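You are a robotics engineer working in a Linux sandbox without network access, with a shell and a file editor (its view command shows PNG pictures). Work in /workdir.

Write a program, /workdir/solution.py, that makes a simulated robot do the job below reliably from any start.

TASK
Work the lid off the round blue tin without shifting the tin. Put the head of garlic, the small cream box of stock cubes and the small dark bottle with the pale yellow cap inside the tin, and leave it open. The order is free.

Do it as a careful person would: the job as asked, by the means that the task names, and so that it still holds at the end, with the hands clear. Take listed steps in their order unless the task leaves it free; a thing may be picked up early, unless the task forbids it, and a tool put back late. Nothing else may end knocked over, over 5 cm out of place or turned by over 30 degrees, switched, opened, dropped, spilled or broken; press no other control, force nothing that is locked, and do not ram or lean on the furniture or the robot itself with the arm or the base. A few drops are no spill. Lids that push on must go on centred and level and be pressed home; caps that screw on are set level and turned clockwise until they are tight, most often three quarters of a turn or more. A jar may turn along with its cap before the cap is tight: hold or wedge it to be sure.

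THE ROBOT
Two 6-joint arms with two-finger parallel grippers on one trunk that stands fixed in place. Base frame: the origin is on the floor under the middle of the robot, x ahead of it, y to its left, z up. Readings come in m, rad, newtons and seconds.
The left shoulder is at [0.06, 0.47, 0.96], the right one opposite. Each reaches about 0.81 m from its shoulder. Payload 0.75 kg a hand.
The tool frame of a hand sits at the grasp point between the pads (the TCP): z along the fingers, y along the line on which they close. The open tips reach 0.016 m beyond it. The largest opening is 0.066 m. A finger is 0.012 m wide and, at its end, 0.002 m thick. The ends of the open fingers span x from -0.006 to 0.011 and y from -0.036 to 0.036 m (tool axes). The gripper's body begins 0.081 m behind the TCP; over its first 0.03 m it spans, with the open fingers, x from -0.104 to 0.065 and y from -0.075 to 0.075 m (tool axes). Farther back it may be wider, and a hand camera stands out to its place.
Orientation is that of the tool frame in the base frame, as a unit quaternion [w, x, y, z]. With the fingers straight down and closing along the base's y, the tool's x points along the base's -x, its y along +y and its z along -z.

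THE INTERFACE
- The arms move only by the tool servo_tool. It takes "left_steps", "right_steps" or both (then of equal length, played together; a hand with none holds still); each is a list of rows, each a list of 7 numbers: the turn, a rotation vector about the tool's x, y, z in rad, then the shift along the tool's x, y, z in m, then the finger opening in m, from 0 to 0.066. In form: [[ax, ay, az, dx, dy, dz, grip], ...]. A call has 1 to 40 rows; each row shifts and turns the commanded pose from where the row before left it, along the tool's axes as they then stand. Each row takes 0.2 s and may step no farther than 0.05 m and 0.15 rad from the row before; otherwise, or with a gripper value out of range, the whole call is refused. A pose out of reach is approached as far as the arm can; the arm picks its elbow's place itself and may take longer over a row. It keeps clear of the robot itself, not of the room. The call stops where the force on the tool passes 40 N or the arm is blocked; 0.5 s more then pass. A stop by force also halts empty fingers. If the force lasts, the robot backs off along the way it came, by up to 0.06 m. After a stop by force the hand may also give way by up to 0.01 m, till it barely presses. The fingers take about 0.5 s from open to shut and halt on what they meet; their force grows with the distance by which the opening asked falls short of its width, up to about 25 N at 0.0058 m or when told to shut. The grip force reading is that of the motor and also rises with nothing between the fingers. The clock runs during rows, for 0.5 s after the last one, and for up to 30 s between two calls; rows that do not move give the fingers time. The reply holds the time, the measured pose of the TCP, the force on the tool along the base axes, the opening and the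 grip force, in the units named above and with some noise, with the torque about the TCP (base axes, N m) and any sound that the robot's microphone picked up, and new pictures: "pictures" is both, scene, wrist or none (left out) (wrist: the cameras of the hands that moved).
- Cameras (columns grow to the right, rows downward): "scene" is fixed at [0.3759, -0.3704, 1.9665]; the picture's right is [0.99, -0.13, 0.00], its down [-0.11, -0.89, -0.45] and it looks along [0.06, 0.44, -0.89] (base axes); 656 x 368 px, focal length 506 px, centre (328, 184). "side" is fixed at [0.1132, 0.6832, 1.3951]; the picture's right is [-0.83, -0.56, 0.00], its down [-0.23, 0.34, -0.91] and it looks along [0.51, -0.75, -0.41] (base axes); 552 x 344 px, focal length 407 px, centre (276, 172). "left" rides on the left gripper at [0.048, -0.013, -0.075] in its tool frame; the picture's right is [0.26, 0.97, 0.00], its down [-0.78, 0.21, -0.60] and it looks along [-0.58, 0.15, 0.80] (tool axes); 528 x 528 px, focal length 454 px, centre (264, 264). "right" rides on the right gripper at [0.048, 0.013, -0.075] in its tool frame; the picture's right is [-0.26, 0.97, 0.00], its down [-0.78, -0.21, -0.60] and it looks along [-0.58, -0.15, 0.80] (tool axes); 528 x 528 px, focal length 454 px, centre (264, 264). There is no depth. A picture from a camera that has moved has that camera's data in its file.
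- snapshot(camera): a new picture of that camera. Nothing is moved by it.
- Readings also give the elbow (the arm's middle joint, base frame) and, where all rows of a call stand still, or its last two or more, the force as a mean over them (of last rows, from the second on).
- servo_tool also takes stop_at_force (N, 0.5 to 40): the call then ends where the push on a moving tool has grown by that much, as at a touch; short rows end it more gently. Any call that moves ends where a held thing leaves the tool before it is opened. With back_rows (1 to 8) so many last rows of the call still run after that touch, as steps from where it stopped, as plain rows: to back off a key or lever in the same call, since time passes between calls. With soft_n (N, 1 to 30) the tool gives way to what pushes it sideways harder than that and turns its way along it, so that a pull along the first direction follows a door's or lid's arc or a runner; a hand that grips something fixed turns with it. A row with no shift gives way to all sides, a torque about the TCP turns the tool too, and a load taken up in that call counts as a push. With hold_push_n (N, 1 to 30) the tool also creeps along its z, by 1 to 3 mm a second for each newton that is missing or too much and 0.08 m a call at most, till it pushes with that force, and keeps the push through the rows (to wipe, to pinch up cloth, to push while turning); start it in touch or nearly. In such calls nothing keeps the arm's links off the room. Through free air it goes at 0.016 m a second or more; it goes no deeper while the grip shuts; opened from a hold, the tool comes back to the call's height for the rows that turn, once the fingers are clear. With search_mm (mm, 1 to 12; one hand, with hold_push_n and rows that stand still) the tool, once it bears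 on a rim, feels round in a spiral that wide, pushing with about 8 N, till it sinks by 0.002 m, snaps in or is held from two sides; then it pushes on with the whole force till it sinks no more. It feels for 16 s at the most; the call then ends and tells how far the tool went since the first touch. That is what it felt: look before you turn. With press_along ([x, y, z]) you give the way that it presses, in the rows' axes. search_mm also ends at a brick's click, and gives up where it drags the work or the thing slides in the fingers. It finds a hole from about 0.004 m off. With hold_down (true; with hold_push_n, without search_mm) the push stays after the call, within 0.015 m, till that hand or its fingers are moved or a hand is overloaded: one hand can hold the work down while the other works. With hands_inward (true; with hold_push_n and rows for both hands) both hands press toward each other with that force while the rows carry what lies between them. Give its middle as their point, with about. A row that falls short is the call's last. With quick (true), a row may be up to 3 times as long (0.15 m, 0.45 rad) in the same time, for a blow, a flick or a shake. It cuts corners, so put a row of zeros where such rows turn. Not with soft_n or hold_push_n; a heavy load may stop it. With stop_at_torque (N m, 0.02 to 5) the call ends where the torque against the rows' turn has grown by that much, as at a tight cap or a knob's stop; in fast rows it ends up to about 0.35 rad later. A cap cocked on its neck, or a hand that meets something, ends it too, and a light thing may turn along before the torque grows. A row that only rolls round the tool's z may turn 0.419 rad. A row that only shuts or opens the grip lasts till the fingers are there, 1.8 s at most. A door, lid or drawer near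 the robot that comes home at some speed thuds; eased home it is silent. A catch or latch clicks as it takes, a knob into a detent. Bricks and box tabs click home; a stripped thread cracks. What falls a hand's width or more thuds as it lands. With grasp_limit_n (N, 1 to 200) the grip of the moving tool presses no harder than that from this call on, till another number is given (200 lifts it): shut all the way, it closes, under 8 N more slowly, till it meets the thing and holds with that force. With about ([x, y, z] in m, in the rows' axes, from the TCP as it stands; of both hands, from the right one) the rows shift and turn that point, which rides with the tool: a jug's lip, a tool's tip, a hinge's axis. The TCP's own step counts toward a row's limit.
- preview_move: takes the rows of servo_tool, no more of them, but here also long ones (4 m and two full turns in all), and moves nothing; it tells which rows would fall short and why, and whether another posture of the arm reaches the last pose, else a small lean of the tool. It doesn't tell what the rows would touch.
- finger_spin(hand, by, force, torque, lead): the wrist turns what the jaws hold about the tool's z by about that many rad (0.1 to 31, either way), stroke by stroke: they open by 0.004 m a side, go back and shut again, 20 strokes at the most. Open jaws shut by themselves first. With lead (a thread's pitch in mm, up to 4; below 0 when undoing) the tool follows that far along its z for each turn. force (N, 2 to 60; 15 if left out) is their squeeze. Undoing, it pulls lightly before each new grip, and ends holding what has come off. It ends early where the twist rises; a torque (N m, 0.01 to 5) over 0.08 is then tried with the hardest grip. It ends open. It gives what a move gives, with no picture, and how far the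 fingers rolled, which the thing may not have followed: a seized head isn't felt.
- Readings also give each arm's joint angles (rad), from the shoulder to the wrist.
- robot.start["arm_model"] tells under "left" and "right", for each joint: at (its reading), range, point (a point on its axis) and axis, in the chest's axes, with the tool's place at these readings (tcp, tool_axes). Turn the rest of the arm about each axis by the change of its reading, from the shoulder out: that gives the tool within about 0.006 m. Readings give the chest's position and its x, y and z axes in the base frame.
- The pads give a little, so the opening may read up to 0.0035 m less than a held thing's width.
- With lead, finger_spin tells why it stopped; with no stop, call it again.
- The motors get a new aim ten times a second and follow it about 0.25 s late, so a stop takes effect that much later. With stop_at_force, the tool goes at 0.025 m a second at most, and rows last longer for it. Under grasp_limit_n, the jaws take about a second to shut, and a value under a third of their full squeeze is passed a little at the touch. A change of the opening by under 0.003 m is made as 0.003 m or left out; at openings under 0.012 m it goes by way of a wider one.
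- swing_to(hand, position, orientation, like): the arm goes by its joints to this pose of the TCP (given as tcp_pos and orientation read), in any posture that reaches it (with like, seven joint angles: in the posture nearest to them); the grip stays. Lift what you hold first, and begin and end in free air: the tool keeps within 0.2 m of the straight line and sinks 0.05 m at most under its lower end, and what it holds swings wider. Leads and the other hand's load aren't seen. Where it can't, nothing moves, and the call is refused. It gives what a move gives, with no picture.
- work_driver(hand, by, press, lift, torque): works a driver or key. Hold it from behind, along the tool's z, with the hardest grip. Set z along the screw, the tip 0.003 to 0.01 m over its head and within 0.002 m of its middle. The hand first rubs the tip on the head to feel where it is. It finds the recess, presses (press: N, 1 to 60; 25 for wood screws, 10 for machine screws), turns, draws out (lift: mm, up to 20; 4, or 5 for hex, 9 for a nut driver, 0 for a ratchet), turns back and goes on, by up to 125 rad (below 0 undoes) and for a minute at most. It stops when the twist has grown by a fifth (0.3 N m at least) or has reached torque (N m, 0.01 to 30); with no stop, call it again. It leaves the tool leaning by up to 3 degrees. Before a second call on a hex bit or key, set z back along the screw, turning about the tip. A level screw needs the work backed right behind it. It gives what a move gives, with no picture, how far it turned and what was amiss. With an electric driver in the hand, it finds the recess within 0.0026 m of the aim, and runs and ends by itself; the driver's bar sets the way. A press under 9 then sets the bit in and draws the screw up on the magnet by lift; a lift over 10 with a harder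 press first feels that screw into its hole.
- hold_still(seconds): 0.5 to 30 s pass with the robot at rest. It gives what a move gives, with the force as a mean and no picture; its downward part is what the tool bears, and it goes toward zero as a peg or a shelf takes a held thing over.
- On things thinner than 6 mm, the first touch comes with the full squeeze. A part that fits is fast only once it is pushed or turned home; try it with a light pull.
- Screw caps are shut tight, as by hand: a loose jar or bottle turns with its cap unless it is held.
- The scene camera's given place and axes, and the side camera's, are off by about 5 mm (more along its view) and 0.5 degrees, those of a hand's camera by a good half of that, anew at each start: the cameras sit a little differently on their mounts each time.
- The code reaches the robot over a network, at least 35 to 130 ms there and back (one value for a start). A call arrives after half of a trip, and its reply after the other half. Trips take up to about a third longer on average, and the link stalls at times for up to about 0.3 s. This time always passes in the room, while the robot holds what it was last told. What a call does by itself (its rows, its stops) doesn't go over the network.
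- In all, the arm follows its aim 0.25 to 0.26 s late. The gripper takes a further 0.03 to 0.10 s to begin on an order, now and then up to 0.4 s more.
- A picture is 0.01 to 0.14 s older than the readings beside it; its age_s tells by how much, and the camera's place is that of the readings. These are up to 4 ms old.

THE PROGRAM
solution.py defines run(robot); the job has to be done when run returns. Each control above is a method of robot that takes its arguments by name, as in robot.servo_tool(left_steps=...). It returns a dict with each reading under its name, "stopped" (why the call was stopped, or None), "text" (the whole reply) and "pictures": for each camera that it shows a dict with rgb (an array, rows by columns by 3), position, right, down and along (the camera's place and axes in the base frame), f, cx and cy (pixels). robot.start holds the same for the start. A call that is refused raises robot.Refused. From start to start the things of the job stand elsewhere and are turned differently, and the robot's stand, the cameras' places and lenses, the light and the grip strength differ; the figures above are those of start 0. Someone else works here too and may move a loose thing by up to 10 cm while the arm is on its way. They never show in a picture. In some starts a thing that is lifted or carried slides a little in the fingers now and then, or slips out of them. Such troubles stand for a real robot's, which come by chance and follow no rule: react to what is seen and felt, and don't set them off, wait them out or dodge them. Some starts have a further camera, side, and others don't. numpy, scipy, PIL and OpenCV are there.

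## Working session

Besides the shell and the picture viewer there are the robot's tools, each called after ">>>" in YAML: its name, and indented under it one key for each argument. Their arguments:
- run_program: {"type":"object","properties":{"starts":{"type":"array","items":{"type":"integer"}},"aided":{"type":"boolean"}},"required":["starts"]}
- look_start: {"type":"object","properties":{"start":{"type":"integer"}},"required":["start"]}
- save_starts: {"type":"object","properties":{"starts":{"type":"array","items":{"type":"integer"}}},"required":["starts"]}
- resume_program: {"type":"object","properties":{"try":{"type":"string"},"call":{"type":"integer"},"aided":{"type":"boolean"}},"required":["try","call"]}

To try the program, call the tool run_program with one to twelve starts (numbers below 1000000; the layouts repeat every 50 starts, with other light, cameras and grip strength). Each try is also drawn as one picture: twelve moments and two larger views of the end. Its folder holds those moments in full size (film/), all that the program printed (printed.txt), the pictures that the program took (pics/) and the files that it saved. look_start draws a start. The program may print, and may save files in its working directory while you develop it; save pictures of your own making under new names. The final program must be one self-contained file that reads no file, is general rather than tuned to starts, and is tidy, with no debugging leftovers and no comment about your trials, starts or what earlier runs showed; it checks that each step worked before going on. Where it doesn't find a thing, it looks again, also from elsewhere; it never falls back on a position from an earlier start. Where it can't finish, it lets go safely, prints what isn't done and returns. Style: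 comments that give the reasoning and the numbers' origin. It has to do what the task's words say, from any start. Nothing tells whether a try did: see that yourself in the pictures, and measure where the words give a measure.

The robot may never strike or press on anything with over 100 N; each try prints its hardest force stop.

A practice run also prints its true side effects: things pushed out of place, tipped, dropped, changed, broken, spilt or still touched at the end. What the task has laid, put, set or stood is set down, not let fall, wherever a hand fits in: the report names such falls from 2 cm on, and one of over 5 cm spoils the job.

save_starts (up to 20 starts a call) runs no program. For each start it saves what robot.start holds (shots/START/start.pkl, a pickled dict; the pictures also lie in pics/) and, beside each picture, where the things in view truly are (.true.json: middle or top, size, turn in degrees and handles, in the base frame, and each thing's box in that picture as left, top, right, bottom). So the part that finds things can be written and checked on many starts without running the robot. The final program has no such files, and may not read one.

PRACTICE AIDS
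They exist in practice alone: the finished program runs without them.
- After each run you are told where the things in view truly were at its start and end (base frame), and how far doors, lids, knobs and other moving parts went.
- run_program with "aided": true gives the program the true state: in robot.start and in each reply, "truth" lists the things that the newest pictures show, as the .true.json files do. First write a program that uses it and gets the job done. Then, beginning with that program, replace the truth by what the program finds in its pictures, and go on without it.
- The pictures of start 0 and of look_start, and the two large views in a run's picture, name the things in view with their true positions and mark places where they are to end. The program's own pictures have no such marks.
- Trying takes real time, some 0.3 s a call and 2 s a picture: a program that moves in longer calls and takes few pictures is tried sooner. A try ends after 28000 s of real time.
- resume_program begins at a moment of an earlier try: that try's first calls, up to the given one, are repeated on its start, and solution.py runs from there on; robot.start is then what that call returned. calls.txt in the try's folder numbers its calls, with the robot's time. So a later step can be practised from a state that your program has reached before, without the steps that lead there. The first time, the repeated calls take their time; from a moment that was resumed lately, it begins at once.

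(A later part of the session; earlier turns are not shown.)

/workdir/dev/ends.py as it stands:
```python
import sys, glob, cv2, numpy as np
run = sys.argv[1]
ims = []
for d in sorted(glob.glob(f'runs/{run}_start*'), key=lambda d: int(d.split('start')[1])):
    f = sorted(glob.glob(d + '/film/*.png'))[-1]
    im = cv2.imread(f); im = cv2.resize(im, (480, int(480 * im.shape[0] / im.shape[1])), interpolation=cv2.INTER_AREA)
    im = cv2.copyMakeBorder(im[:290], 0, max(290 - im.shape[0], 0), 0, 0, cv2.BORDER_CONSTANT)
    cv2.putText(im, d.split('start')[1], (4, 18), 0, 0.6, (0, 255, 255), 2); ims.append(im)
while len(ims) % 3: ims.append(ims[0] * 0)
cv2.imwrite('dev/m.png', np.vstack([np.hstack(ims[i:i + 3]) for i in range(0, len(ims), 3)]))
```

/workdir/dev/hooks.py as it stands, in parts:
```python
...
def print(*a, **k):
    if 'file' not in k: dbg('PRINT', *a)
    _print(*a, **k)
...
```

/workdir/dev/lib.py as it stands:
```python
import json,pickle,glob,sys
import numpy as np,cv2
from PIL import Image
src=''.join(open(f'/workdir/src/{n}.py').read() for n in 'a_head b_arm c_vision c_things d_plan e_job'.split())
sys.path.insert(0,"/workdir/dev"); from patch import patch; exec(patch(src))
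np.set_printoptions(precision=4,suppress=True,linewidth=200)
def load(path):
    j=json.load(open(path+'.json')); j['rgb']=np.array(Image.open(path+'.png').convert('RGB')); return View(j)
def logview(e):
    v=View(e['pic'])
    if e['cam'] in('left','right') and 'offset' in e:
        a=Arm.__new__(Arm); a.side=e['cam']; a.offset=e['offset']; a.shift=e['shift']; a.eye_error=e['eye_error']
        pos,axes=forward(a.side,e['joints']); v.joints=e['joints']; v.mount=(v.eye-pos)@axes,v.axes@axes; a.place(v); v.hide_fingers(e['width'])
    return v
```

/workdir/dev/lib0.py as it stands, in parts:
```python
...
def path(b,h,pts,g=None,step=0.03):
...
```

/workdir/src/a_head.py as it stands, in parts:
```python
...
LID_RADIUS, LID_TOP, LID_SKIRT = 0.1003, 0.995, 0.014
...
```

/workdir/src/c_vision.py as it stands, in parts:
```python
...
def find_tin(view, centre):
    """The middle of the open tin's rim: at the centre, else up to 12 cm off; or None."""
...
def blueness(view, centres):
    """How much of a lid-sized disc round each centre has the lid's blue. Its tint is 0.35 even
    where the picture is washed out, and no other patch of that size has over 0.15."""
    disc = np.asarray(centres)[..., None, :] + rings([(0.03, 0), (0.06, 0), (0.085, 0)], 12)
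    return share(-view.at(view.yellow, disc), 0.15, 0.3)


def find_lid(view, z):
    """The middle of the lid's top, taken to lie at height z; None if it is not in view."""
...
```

View /workdir/dev/m.png

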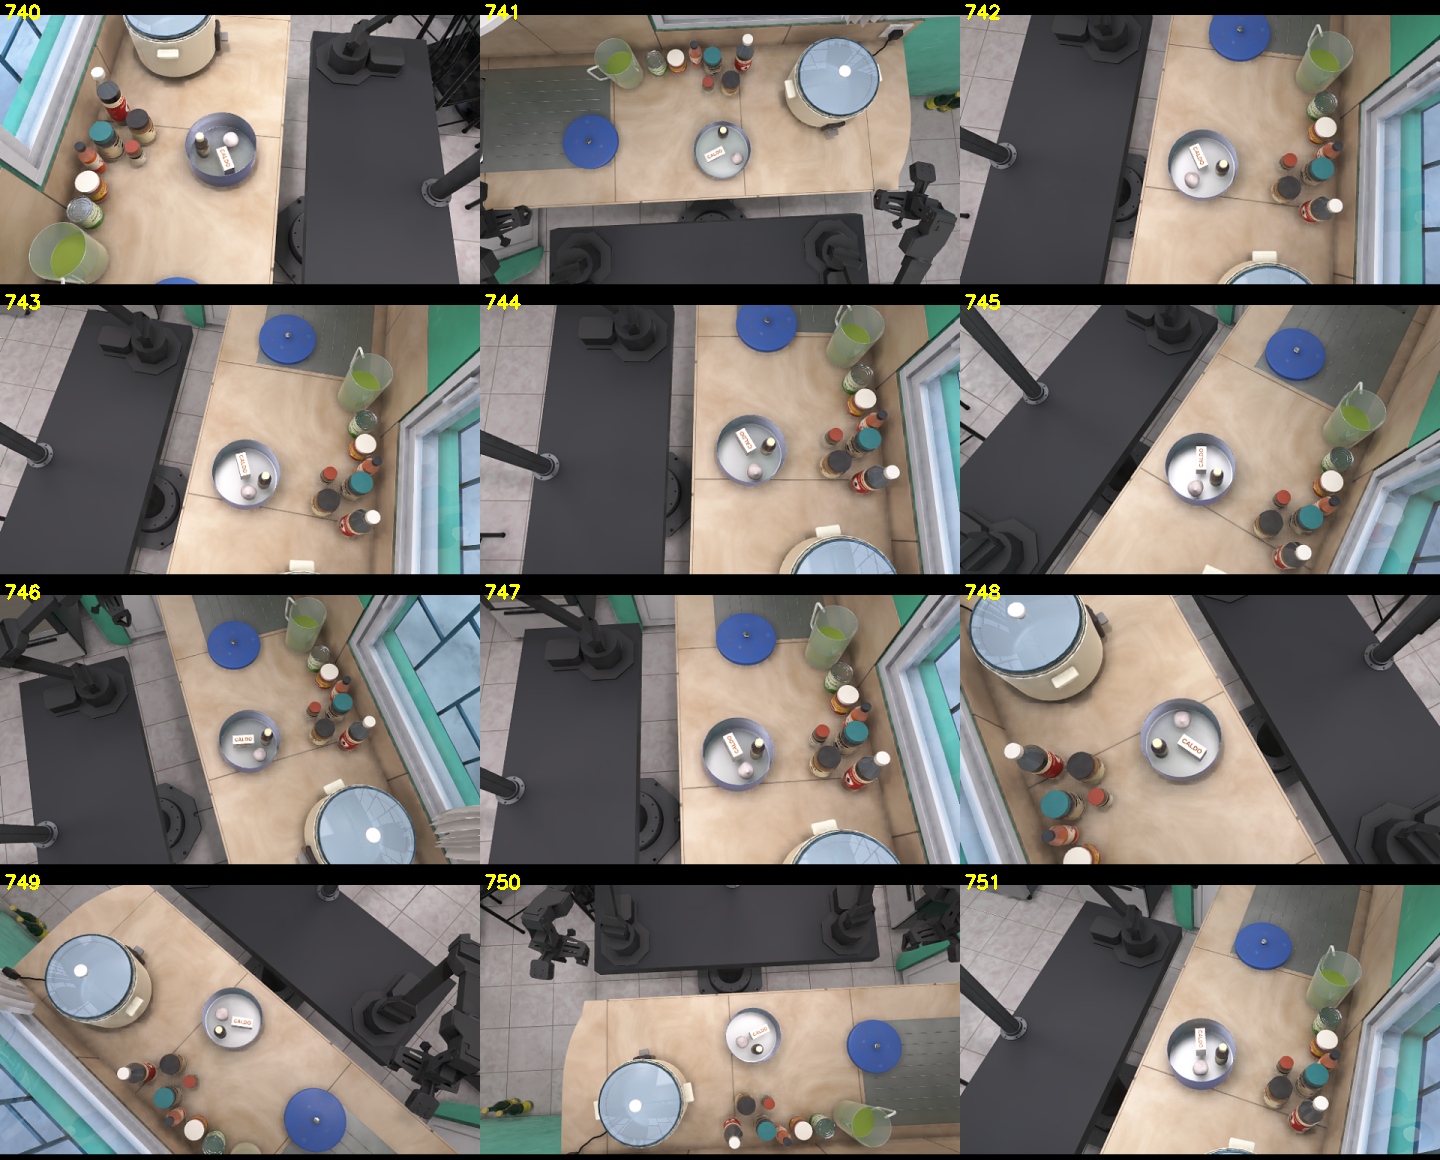

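>>> run_program:
  starts: [752,753,754,755,756,757,758,759,760,761,762,763]

```text
start 752: the program ran to its end; ended at 255 s after 168 calls; force stops 3, the hardest at 40 N; side effects: none; picture: runs/045_start752/film.png
truly, at the start (base frame, m): biscuit tin middle [0.44, -0.12, 0.952], turned -90.0 degrees; bottle of vanilla essence middle [0.672, 0.048, 0.965], turned -104.0 degrees; head of garlic middle [0.32, -0.269, 0.933], turned 56.0 degrees; box of stock cubes middle [0.349, 0.181, 0.935], turned -135.0 degrees; lid middle [0.44, -0.12, 0.998], turned -90.0 degrees; rice cooker lever middle [0.483, -0.512, 0.974], slid to -0.0 (shut 0.0, open 0.016)
truly, at the end (base frame, m): biscuit tin middle [0.439, -0.121, 0.952], turned -90.0 degrees; bottle of vanilla essence middle [0.48, -0.146, 0.969], turned -131.0 degrees; head of garlic middle [0.416, -0.165, 0.936], turned -52.0 degrees; box of stock cubes middle [0.436, -0.069, 0.939], turned -110.0 degrees; rice cooker lever middle [0.483, -0.512, 0.974], slid to -0.0 (shut 0.0, open 0.016); rice cooker lid middle [0.64, -0.49, 1.135], turned -90.0 degrees; lid middle [0.503, 0.316, 0.93], turned -67.0 degrees; rice cooker pot middle [0.64, -0.49, 1.033], turned -90.0 degrees; rice cooker middle [0.634, -0.491, 1.005], turned -82.0 degrees
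truly, parts that move: rice cooker lever slides from 0 (shut) to 16 (open) mm: -0 at the start, -0 to -0 on the way, -0 at the end; third counter drawer slides from 0 (shut) to 370 (open) mm: 0 at the start, 0 to 0 on the way, 0 at the end; second counter drawer slides from 0 (shut) to 370 (open) mm: 0 at the start, 0 to 0 on the way, 0 at the end; fourth counter drawer slides from 0 (shut) to 370 (open) mm: 0 at the start, 0 to 0 on the way, 0 at the end
Trouble with the head of garlic: the fingers shut to 0 mm, not on the head of garlic.
Done.

start 753: the program ran to its end; ended at 249 s after 157 calls; force stops 0; side effects: none; picture: runs/045_start753/film.png
truly, at the start (base frame, m): biscuit tin middle [0.49, -0.07, 0.952], turned -90.0 degrees; bottle of vanilla essence middle [0.659, 0.102, 0.965], turned 124.0 degrees; head of garlic middle [0.371, -0.268, 0.933], turned -132.0 degrees; box of stock cubes middle [0.587, 0.183, 0.935], turned 137.0 degrees; lid middle [0.49, -0.07, 0.998], turned -90.0 degrees
truly, at the end (base frame, m): biscuit tin middle [0.488, -0.069, 0.952], turned -89.0 degrees; bottle of vanilla essence middle [0.537, -0.083, 0.969], turned 124.0 degrees; head of garlic middle [0.471, -0.112, 0.937], turned -107.0 degrees; box of stock cubes middle [0.468, -0.041, 0.939], turned 128.0 degrees; rice cooker lever middle [0.533, -0.462, 0.974], slid to -0.0 (shut 0.0, open 0.016); lid middle [0.497, 0.429, 0.93], turned -63.0 degrees
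truly, parts that move: rice cooker lever slides from 0 (shut) to 16 (open) mm: -0 at the start, -0 to -0 on the way, -0 at the end; third counter drawer slides from 0 (shut) to 370 (open) mm: 0 at the start, 0 to 0 on the way, 0 at the end; second counter drawer slides from 0 (shut) to 370 (open) mm: 0 at the start, 0 to 0 on the way, 0 at the end; fourth counter drawer slides from 0 (shut) to 370 (open) mm: 0 at the start, 0 to 0 on the way, 0 at the end
Trouble with the box of stock cubes: the box of stock cubes is no longer where it was seen.
Done.

start 754: the program ran to its end; ended at 231 s after 158 calls; force stops 0; side effects: none; picture: runs/045_start754/film.png
truly, at the start (base frame, m): biscuit tin middle [0.44, 0.08, 0.952], turned -90.0 degrees; bottle of vanilla essence middle [0.613, 0.181, 0.965], turned -39.0 degrees; head of garlic middle [0.379, -0.168, 0.933], turned 16.0 degrees; box of stock cubes middle [0.436, 0.269, 0.935], turned 126.0 degrees; lid middle [0.44, 0.08, 0.998], turned -90.0 degrees; rice cooker lever middle [0.483, -0.312, 0.974], slid to -0.0 (shut 0.0, open 0.016); rice cooker lid middle [0.64, -0.29, 1.135], turned -90.0 degrees; rice cooker pot middle [0.64, -0.29, 1.033], turned -90.0 degrees; rice cooker middle [0.634, -0.291, 1.005], turned -82.0 degrees
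truly, at the end (base frame, m): biscuit tin middle [0.441, 0.082, 0.952], turned -90.0 degrees; bottle of vanilla essence middle [0.495, 0.093, 0.969], turned -39.0 degrees; head of garlic middle [0.456, 0.038, 0.937], turned 1.0 degrees; box of stock cubes middle [0.421, 0.119, 0.939], turned 113.0 degrees; lid middle [0.502, 0.518, 0.93], turned -38.0 degrees; rice cooker lever middle [0.483, -0.312, 0.974], slid to -0.0 (shut 0.0, open 0.016); rice cooker lid middle [0.64, -0.29, 1.135], turned -90.0 degrees
truly, parts that move: rice cooker lever slides from 0 (shut) to 16 (open) mm: -0 at the start, -0 to -0 on the way, -0 at the end; fourth counter drawer slides from 0 (shut) to 370 (open) mm: 0 at the start, 0 to 0 on the way, 0 at the end
Done.

start 755: the program ran to its end; ended at 237 s after 149 calls; force stops 0; side effects: none; picture: runs/045_start755/film.png
truly, at the start (base frame, m): biscuit tin middle [0.44, -0.07, 0.952], turned -90.0 degrees; bottle of vanilla essence middle [0.601, 0.017, 0.965], turned -36.0 degrees; head of garlic middle [0.342, -0.326, 0.933], turned 54.0 degrees; box of stock cubes middle [0.439, 0.135, 0.935], turned -151.0 degrees; lid middle [0.44, -0.07, 0.998], turned -90.0 degrees; rice cooker lever middle [0.483, -0.462, 0.974], slid to -0.0 (shut 0.0, open 0.016); rice cooker lid middle [0.64, -0.44, 1.135], turned -90.0 degrees
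truly, at the end (base frame, m): biscuit tin middle [0.441, -0.069, 0.952], turned -90.0 degrees; bottle of vanilla essence middle [0.487, -0.084, 0.969], turned -49.0 degrees; head of garlic middle [0.418, -0.116, 0.936], turned 152.0 degrees; box of stock cubes middle [0.419, -0.043, 0.939], turned 125.0 degrees; rice cooker lever middle [0.483, -0.462, 0.974], slid to -0.0 (shut 0.0, open 0.016); lid middle [0.499, 0.383, 0.93], turned -45.0 degrees; rice cooker lid middle [0.64, -0.44, 1.135], turned -90.0 degrees; rice cooker pot middle [0.64, -0.44, 1.033], turned -90.0 degrees; rice cooker middle [0.634, -0.441, 1.005], turned -82.0 degrees
truly, parts that move: rice cooker lever slides from 0 (shut) to 16 (open) mm: -0 at the start, -0 to -0 on the way, -0 at the end; fourth counter drawer slides from 0 (shut) to 370 (open) mm: 0 at the start, 0 to 0 on the way, 0 at the end; third counter drawer slides from 0 (shut) to 370 (open) mm: 0 at the start, 0 to 0 on the way, 0 at the end
Trouble with the head of garlic: the head of garlic is no longer where it was seen.
Done.

start 756: the program ran to its end; ended at 246 s after 150 calls; force stops 0; side effects: none; picture: runs/045_start756/film.png
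truly, at the start (base frame, m): biscuit tin middle [0.44, -0.07, 0.952], turned -90.0 degrees; bottle of vanilla essence middle [0.618, 0.073, 0.965], turned 58.0 degrees; head of garlic middle [0.394, -0.297, 0.933], turned 177.0 degrees; box of stock cubes middle [0.368, 0.167, 0.935], turned 32.0 degrees; lid middle [0.44, -0.07, 0.998], turned -90.0 degrees; rice cooker lever middle [0.483, -0.462, 0.974], slid to -0.0 (shut 0.0, open 0.016); rice cooker lid middle [0.64, -0.44, 1.135], turned -90.0 degrees; jar of honey middle [0.68, -0.11, 0.962], turned -75.0 degrees
truly, at the end (base frame, m): biscuit tin middle [0.439, -0.068, 0.952], turned -90.0 degrees; bottle of vanilla essence middle [0.49, -0.081, 0.969], turned 58.0 degrees; head of garlic middle [0.421, -0.109, 0.937], turned 178.0 degrees; box of stock cubes middle [0.429, -0.034, 0.939], turned -54.0 degrees; rice cooker lever middle [0.483, -0.462, 0.974], slid to -0.0 (shut 0.0, open 0.016); lid middle [0.505, 0.38, 0.93], turned -47.0 degrees; rice cooker lid middle [0.64, -0.44, 1.135], turned -90.0 degrees; rice cooker pot middle [0.64, -0.44, 1.033], turned -90.0 degrees; rice cooker middle [0.634, -0.441, 1.005], turned -82.0 degrees
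truly, parts that move: rice cooker lever slides from 0 (shut) to 16 (open) mm: -0 at the start, -0 to -0 on the way, -0 at the end; second counter drawer slides from 0 (shut) to 370 (open) mm: 0 at the start, 0 to 0 on the way, 0 at the end; third counter drawer slides from 0 (shut) to 370 (open) mm: 0 at the start, 0 to 0 on the way, 0 at the end
Done.

start 757: the program ran to its end; ended at 247 s after 157 calls; force stops 0; side effects: none; picture: runs/045_start757/film.png
truly, at the start (base frame, m): biscuit tin middle [0.44, 0.08, 0.952], turned -90.0 degrees; bottle of vanilla essence middle [0.626, 0.262, 0.965], turned -84.0 degrees; head of garlic middle [0.356, -0.215, 0.933], turned 6.0 degrees; box of stock cubes middle [0.405, 0.231, 0.935], turned 71.0 degrees; lid middle [0.44, 0.08, 0.998], turned -90.0 degrees; rice cooker lever middle [0.483, -0.312, 0.974], slid to -0.0 (shut 0.0, open 0.016); rice cooker lid middle [0.64, -0.29, 1.135], turned -90.0 degrees; rice cooker pot middle [0.64, -0.29, 1.033], turned -90.0 degrees; rice cooker middle [0.634, -0.291, 1.005], turned -82.0 degrees
truly, at the end (base frame, m): biscuit tin middle [0.44, 0.081, 0.952], turned -90.0 degrees; bottle of vanilla essence middle [0.5, 0.092, 0.969], turned -93.0 degrees; head of garlic middle [0.464, 0.036, 0.937], turned -7.0 degrees; box of stock cubes middle [0.426, 0.107, 0.939], turned 124.0 degrees; lid middle [0.501, 0.476, 0.929], turned -44.0 degrees; rice cooker lever middle [0.483, -0.312, 0.974], slid to -0.0 (shut 0.0, open 0.016); rice cooker lid middle [0.64, -0.29, 1.135], turned -90.0 degrees
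truly, parts that move: rice cooker lever slides from 0 (shut) to 16 (open) mm: -0 at the start, -0 to -0 on the way, -0 at the end; fourth counter drawer slides from 0 (shut) to 370 (open) mm: 0 at the start, 0 to 0 on the way, 0 at the end
Done.

start 758: the program ran to its end; ended at 262 s after 164 calls; force stops 0; side effects: none; picture: runs/045_start758/film.png
truly, at the start (base frame, m): biscuit tin middle [0.54, -0.02, 0.952], turned -90.0 degrees; bottle of vanilla essence middle [0.724, 0.185, 0.965], turned -46.0 degrees; head of garlic middle [0.517, -0.21, 0.933], turned -176.0 degrees; box of stock cubes middle [0.583, 0.179, 0.935], turned 124.0 degrees; rice cooker lever middle [0.583, -0.412, 0.974], slid to -0.0 (shut 0.0, open 0.016); lid middle [0.54, -0.02, 0.998], turned -90.0 degrees; rice cooker lid middle [0.74, -0.39, 1.135], turned -90.0 degrees
truly, at the end (base frame, m): biscuit tin middle [0.535, -0.02, 0.952], turned -92.0 degrees; bottle of vanilla essence middle [0.589, -0.036, 0.969], turned -55.0 degrees; head of garlic middle [0.503, -0.039, 0.937], turned -153.0 degrees; box of stock cubes middle [0.517, 0.007, 0.939], turned 135.0 degrees; rice cooker lever middle [0.583, -0.412, 0.974], slid to -0.0 (shut 0.0, open 0.016); lid middle [0.607, 0.437, 0.93], turned -56.0 degrees
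truly, parts that move: rice cooker lever slides from 0 (shut) to 16 (open) mm: -0 at the start, -0 to -0 on the way, -0 at the end; third counter drawer slides from 0 (shut) to 370 (open) mm: 0 at the start, 0 to 0 on the way, 0 at the end; second counter drawer slides from 0 (shut) to 370 (open) mm: 0 at the start, 0 to 0 on the way, 0 at the end
Trouble with the box of stock cubes: the box of stock cubes is no longer where it was seen.
Done.

start 759: the program ran to its end; ended at 218 s after 143 calls; force stops 0; side effects: none; picture: runs/045_start759/film.png
truly, at the start (base frame, m): biscuit tin middle [0.44, -0.07, 0.952], turned -90.0 degrees; bottle of vanilla essence middle [0.646, 0.113, 0.965], turned -108.0 degrees; head of garlic middle [0.312, -0.258, 0.933], turned -65.0 degrees; box of stock cubes middle [0.432, 0.25, 0.935], turned 43.0 degrees; lid middle [0.44, -0.07, 0.998], turned -90.0 degrees
truly, at the end (base frame, m): biscuit tin middle [0.44, -0.069, 0.952], turned -90.0 degrees; bottle of vanilla essence middle [0.486, -0.058, 0.969], turned -118.0 degrees; head of garlic middle [0.427, -0.113, 0.937], turned -52.0 degrees; box of stock cubes middle [0.42, -0.043, 0.939], turned -55.0 degrees; lid middle [0.417, 0.464, 0.93], turned -47.0 degrees; rice cooker lever middle [0.483, -0.462, 0.974], slid to -0.0 (shut 0.0, open 0.016); rice cooker lid middle [0.64, -0.44, 1.135], turned -90.0 degrees; rice cooker pot middle [0.64, -0.44, 1.033], turned -90.0 degrees; rice cooker middle [0.634, -0.441, 1.005], turned -82.0 degrees
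truly, parts that move: rice cooker lever slides from 0 (shut) to 16 (open) mm: -0 at the start, -0 to -0 on the way, -0 at the end; third counter drawer slides from 0 (shut) to 370 (open) mm: 0 at the start, 0 to 0 on the way, 0 at the end; second counter drawer slides from 0 (shut) to 370 (open) mm: 0 at the start, 0 to 0 on the way, 0 at the end; fourth counter drawer slides from 0 (shut) to 370 (open) mm: 0 at the start, 0 to 0 on the way, 0 at the end
Done.

start 760: the program ran to its end; ended at 231 s after 149 calls; force stops 0; side effects: none; picture: runs/045_start760/film.png
truly, at the start (base frame, m): biscuit tin middle [0.49, -0.07, 0.952], turned -90.0 degrees; bottle of vanilla essence middle [0.673, 0.055, 0.965], turned -91.0 degrees; head of garlic middle [0.362, -0.237, 0.933], turned 173.0 degrees; box of stock cubes middle [0.495, 0.258, 0.935], turned 98.0 degrees; lid middle [0.49, -0.07, 0.998], turned -90.0 degrees
truly, at the end (base frame, m): biscuit tin middle [0.489, -0.069, 0.952], turned -90.0 degrees; bottle of vanilla essence middle [0.537, -0.083, 0.969], turned -89.0 degrees; head of garlic middle [0.463, -0.102, 0.937], turned 157.0 degrees; box of stock cubes middle [0.47, -0.044, 0.939], turned 129.0 degrees; rice cooker lever middle [0.533, -0.462, 0.974], slid to -0.0 (shut 0.0, open 0.016); lid middle [0.499, 0.466, 0.93], turned -49.0 degrees; rice cooker lid middle [0.69, -0.44, 1.135], turned -90.0 degrees
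truly, parts that move: rice cooker lever slides from 0 (shut) to 16 (open) mm: -0 at the start, -0 to -0 on the way, -0 at the end; third counter drawer slides from 0 (shut) to 370 (open) mm: 0 at the start, 0 to 0 on the way, 0 at the end
Done.

start 761: the program ran to its end; ended at 236 s after 150 calls; force stops 0; side effects: none; picture: runs/045_start761/film.png
truly, at the start (base frame, m): biscuit tin middle [0.44, -0.02, 0.952], turned -90.0 degrees; bottle of vanilla essence middle [0.58, 0.045, 0.965], turned 30.0 degrees; head of garlic middle [0.317, -0.218, 0.933], turned -178.0 degrees; box of stock cubes middle [0.434, 0.112, 0.935], turned 179.0 degrees; lid middle [0.44, -0.02, 0.998], turned -90.0 degrees; rice cooker lever middle [0.483, -0.412, 0.974], slid to -0.0 (shut 0.0, open 0.016); rice cooker lid middle [0.64, -0.39, 1.135], turned -90.0 degrees; rice cooker pot middle [0.64, -0.39, 1.033], turned -90.0 degrees; rice cooker middle [0.634, -0.391, 1.005], turned -82.0 degrees; jar of honey middle [0.68, -0.06, 0.962], turned -75.0 degrees
truly, at the end (base frame, m): biscuit tin middle [0.437, -0.026, 0.952], turned -89.0 degrees; bottle of vanilla essence middle [0.501, -0.02, 0.969], turned 41.0 degrees; head of garlic middle [0.413, -0.071, 0.937], turned 179.0 degrees; box of stock cubes middle [0.416, -0.016, 0.939], turned 132.0 degrees; rice cooker lever middle [0.483, -0.412, 0.974], slid to -0.0 (shut 0.0, open 0.016); lid middle [0.502, 0.357, 0.929], turned -53.0 degrees; rice cooker lid middle [0.64, -0.39, 1.135], turned -90.0 degrees; rice cooker pot middle [0.64, -0.39, 1.033], turned -90.0 degrees; rice cooker middle [0.634, -0.391, 1.005], turned -82.0 degrees
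truly, parts that move: rice cooker lever slides from 0 (shut) to 16 (open) mm: -0 at the start, -0 to -0 on the way, -0 at the end; third counter drawer slides from 0 (shut) to 370 (open) mm: 0 at the start, 0 to 0 on the way, 0 at the end; second counter drawer slides from 0 (shut) to 370 (open) mm: 0 at the start, 0 to 0 on the way, 0 at the end
Done.

start 762: the program ran to its end; ended at 265 s after 162 calls; force stops 0; side effects: none; picture: runs/045_start762/film.png
truly, at the start (base frame, m): biscuit tin middle [0.49, -0.02, 0.952], turned -90.0 degrees; bottle of vanilla essence middle [0.635, 0.167, 0.965], turned -96.0 degrees; head of garlic middle [0.407, -0.273, 0.933], turned 102.0 degrees; box of stock cubes middle [0.512, 0.271, 0.935], turned -152.0 degrees; rice cooker lever middle [0.533, -0.412, 0.974], slid to -0.0 (shut 0.0, open 0.016); lid middle [0.49, -0.02, 0.998], turned -90.0 degrees; rice cooker lid middle [0.69, -0.39, 1.135], turned -90.0 degrees; rice cooker pot middle [0.69, -0.39, 1.033], turned -90.0 degrees; rice cooker middle [0.684, -0.391, 1.005], turned -82.0 degrees
truly, at the end (base frame, m): biscuit tin middle [0.491, -0.022, 0.952], turned -90.0 degrees; bottle of vanilla essence middle [0.529, -0.005, 0.933], turned -133.0 degrees; head of garlic middle [0.469, -0.059, 0.937], turned 120.0 degrees; box of stock cubes middle [0.468, 0.004, 0.939], turned 131.0 degrees; rice cooker lever middle [0.533, -0.412, 0.974], slid to -0.0 (shut 0.0, open 0.016); lid middle [0.543, 0.521, 0.93], turned -36.0 degrees; rice cooker lid middle [0.69, -0.39, 1.135], turned -90.0 degrees
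truly, parts that move: rice cooker lever slides from 0 (shut) to 16 (open) mm: -0 at the start, -0 to -0 on the way, -0 at the end; third counter drawer slides from 0 (shut) to 370 (open) mm: 0 at the start, 0 to 0 on the way, 0 at the end; second counter drawer slides from 0 (shut) to 370 (open) mm: 0 at the start, 0 to 0 on the way, 0 at the end
Trouble with the small bottle: the left arm stopped: the held thing left the tool.
Done.

start 763: the program ran to its end; ended at 260 s after 165 calls; force stops 0; side effects: none; picture: runs/045_start763/film.png
truly, at the start (base frame, m): biscuit tin middle [0.44, 0.08, 0.952], turned -90.0 degrees; bottle of vanilla essence middle [0.592, 0.202, 0.965], turned -84.0 degrees; head of garlic middle [0.427, -0.089, 0.933], turned 33.0 degrees; box of stock cubes middle [0.484, 0.234, 0.935], turned -73.0 degrees; lid middle [0.44, 0.08, 0.998], turned -90.0 degrees; rice cooker lever middle [0.483, -0.312, 0.974], slid to -0.0 (shut 0.0, open 0.016); rice cooker lid middle [0.64, -0.29, 1.135], turned -90.0 degrees; rice cooker pot middle [0.64, -0.29, 1.033], turned -90.0 degrees; rice cooker middle [0.634, -0.291, 1.005], turned -82.0 degrees
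truly, at the end (base frame, m): biscuit tin middle [0.441, 0.08, 0.952], turned -90.0 degrees; bottle of vanilla essence middle [0.501, 0.093, 0.969], turned -99.0 degrees; head of garlic middle [0.463, 0.034, 0.937], turned -37.0 degrees; box of stock cubes middle [0.429, 0.11, 0.939], turned -56.0 degrees; lid middle [0.509, 0.491, 0.93], turned -43.0 degrees; rice cooker lever middle [0.483, -0.312, 0.974], slid to -0.0 (shut 0.0, open 0.016)
truly, parts that move: rice cooker lever slides from 0 (shut) to 16 (open) mm: -0 at the start, -0 to -0 on the way, -0 at the end; third counter drawer slides from 0 (shut) to 370 (open) mm: 0 at the start, 0 to 0 on the way, 0 at the end; second counter drawer slides from 0 (shut) to 370 (open) mm: 0 at the start, 0 to 0 on the way, 0 at the end; first counter drawer slides from 0 (shut) to 370 (open) mm: 0 at the start, 0 to 0 on the way, 0 at the end; fourth counter drawer slides from 0 (shut) to 370 (open) mm: 0 at the start, 0 to 0 on the way, 0 at the end
Trouble with the small bottle: the left arm stopped: the held thing left the tool.
Done.
```

```bash
cd /workdir && python dev/ends.py 045; cat > dev/t46.py <<'E'
import sys; sys.path.insert(0,'/workdir/dev')
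from lib import *
for run in sys.argv[1:]:
    fs=sorted(glob.glob(f'/workdir/runs/{run}/pics/*_scene.png'))
    c=find_lid(load(fs[1][:-4]),LID_TOP); out=[]
    for f in fs[2:]:
        v=load(f[:-4])
        p=find_lid(v,LID_TOP) if blueness(v,c)>0.6 else find_tin(v,c)
        out.append((f[-13:-10],None if p is None else ((p-c)[:2]*1000).round(1).tolist()))
    print(run,out)
E
python dev/t46.py 045_start761 045_start758 045_start752 044_start748 045_start753; grep -n -i "force\|stop" runs/045_start752/calls.txt | head; ls runs/045_start752 runs/045_start761/pics | tr '\n' ' '
```

```text
045_start761 [('022', [0.0, -0.0]), ('023', [-0.0, -0.0]), ('024', [0.0, 0.0]), ('063', [0.2, 1.9]), ('106', [0.3, 1.9]), ('144', [-3.6, -5.2]), ('178', [-3.6, -5.3])]
045_start758 [('022', [-0.0, 0.0]), ('023', [-0.0, -0.0]), ('024', [-0.0, -0.0]), ('065', [1.1, 0.6]), ('075', [1.2, 0.7]), ('118', [0.4, 3.4]), ('157', [-2.1, -0.2]), ('194', [-2.5, -0.2])]
045_start752 [('022', [0.0, -0.0]), ('023', [-0.0, -0.0]), ('024', [-0.0, -0.0]), ('061', [-0.9, -1.3]), ('104', [-0.9, -1.3]), ('122', [-0.9, -1.3]), ('158', [-0.8, -1.2]), ('199', [-0.7, -1.2])]
044_start748 [('022', [-0.0, 0.0]), ('023', [0.0, -0.0]), ('024', [0.0, 0.0]), ('063', [2.4, 2.6]), ('103', [2.4, 2.6]), ('140', [2.4, 2.5]), ('178', [2.4, 2.5])]
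045_start753 [('022', [0.0, 0.0]), ('023', [0.0, -0.0]), ('024', [0.0, -0.0]), ('063', [1.4, 1.1]), ('073', [1.4, 1.1]), ('114', [-0.6, 1.0]), ('150', [-0.6, 1.0]), ('185', [-0.5, 1.1])]
runs/045_start752: calls.txt film film.png pics printed.txt solution.py  runs/045_start761/pics: 000_left.json 000_left.png 000_right.json 000_right.png 000_scene.json 000_scene.png 000_side.json 000_side.png 003_scene.json 003_scene.png 005_right.json 005_right.png 008_right.json 008_right.png 010_right.json 010_right.png 014_left.json 014_left.png 017_left.json 017_left.png 019_left.json 019_left.png 022_scene.json 022_scene.png 023_scene.json 023_scene.png 024_scene.json 024_scene.png 026_left.json 026_left.png 029_left.json 029_left.png 063_scene.json 063_scene.png 066_left.json 066_left.png 068_left.json 068_left.png 071_left.json 071_left.png 103_left.json 103_left.png 106_scene.json 106_scene.png 108_right.json 108_right.png 111_right.json 111_right.png 113_right.json 113_right.png 142_right.json 142_right.png 144_scene.json 144_scene.png 146_left.json 146_left.png 148_left.json 148_left.png 150_left.json 150_left.png 176_left.json 176_left.png 178_scene.json 178_scene.png 
```

View /workdir/dev/m.png

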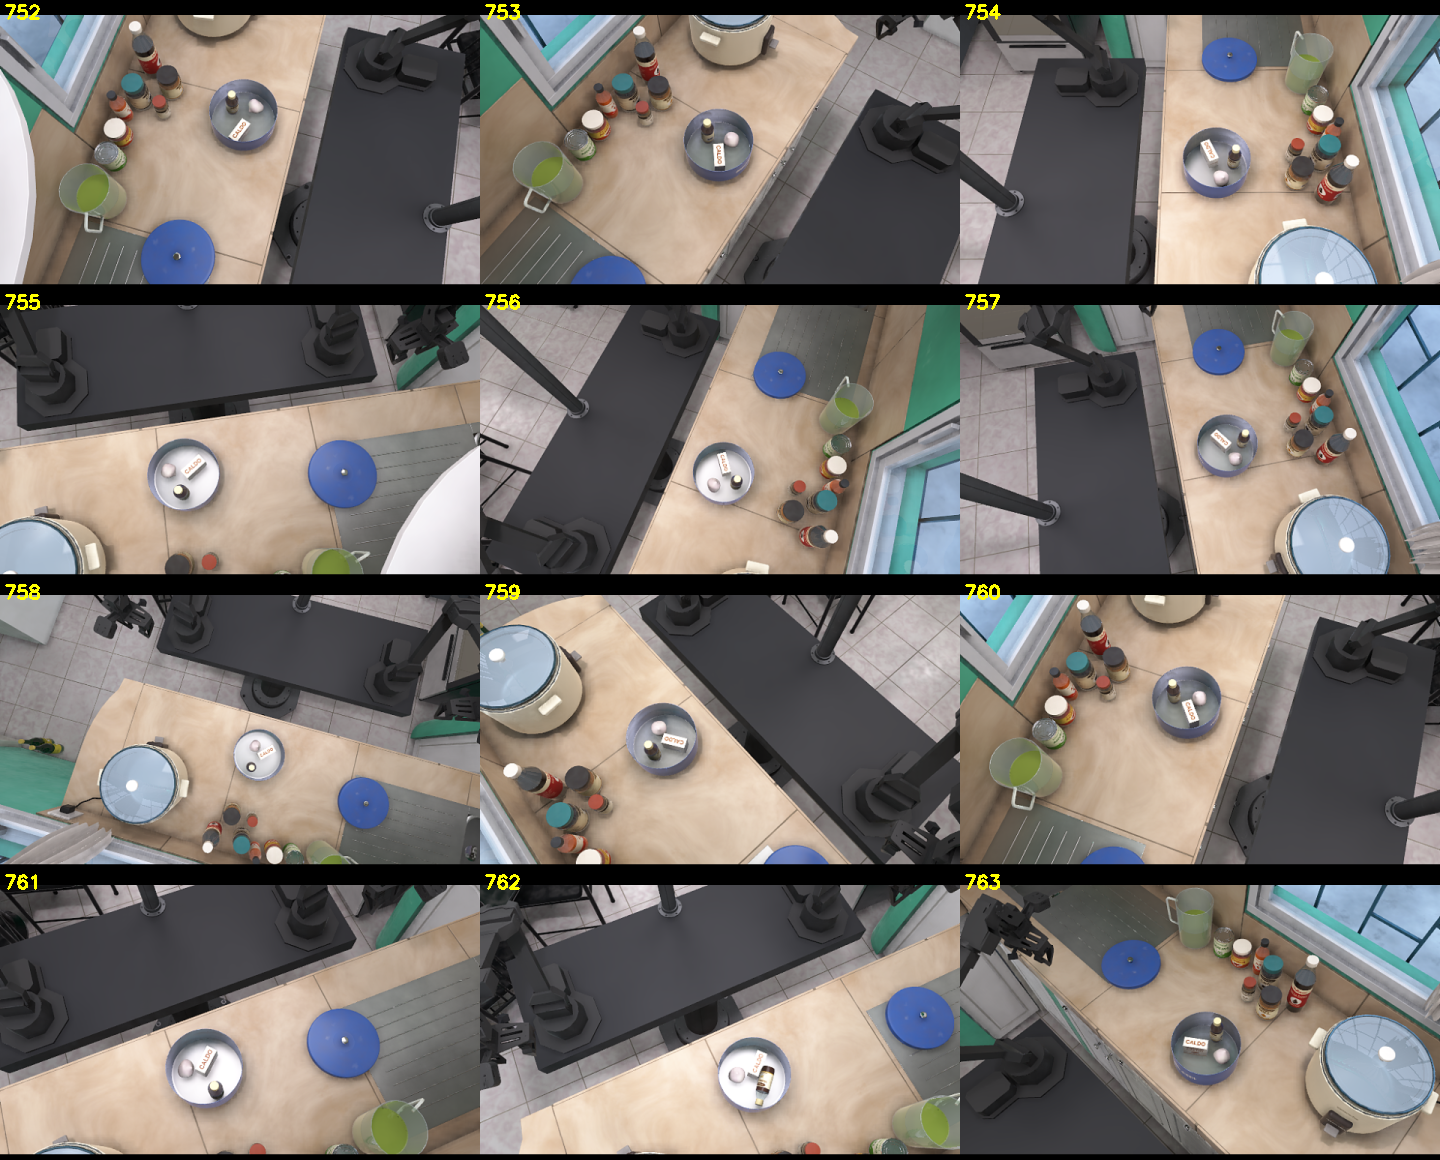

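```bash
cd /workdir && cmp solution.py dev/old/solution_044.py && echo "identical to the tried build" && python -m py_compile solution.py && wc -l solution.py && grep -nE "^(import|from) " solution.py; echo "--- file access / truth / debugging:"; grep -nE "open\(|np\.load|pickle|imwrite|imread|\.save\(|truth|DEBUG|TODO|XXX|hook" solution.py; echo "--- mentions of trials:"; grep -niE "start [0-9]|trial|earlier run|in practice|tuned|layout" solution.py; echo "--- prints:"; grep -n "print(" solution.py
```

```text
identical to the tried build
1683 solution.py
3:import itertools
4:from collections import Counter
5:from types import SimpleNamespace
7:import cv2
8:import numpy as np
9:from scipy.optimize import least_squares
10:from scipy.spatial.transform import Rotation
--- file access / truth / debugging:
--- mentions of trials:
926:            trial = middle + np.c_[dx, dy, 0 * dx]
927:            score = shape.match(view, trial, heading + twist, inside)
929:            middle = np.average(trial, axis=0, weights=weight)
--- prints:
1632:            print(f"The {name} was set down in the tin, but the pictures do not show it clearly.")
1662:            print(f"Trouble with the {name}: {trouble}.")
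1679:        print("Not done: " + ", ".join(undone) + "." if undone else "Done.")
```

```bash
cd /workdir && ls && ls -d */04[45]* 2>/dev/null | head -40
```

```text
__pycache__
dbg.txt
dev
pics
runs
shots
solution.py
src
start0
runs/044_start740
runs/044_start741
runs/044_start742
runs/044_start743
runs/044_start744
runs/044_start745
runs/044_start746
runs/044_start747
runs/044_start748
runs/044_start749
runs/044_start750
runs/044_start751
runs/045_start752
runs/045_start753
runs/045_start754
runs/045_start755
runs/045_start756
runs/045_start757
runs/045_start758
runs/045_start759
runs/045_start760
runs/045_start761
runs/045_start762
runs/045_start763
```

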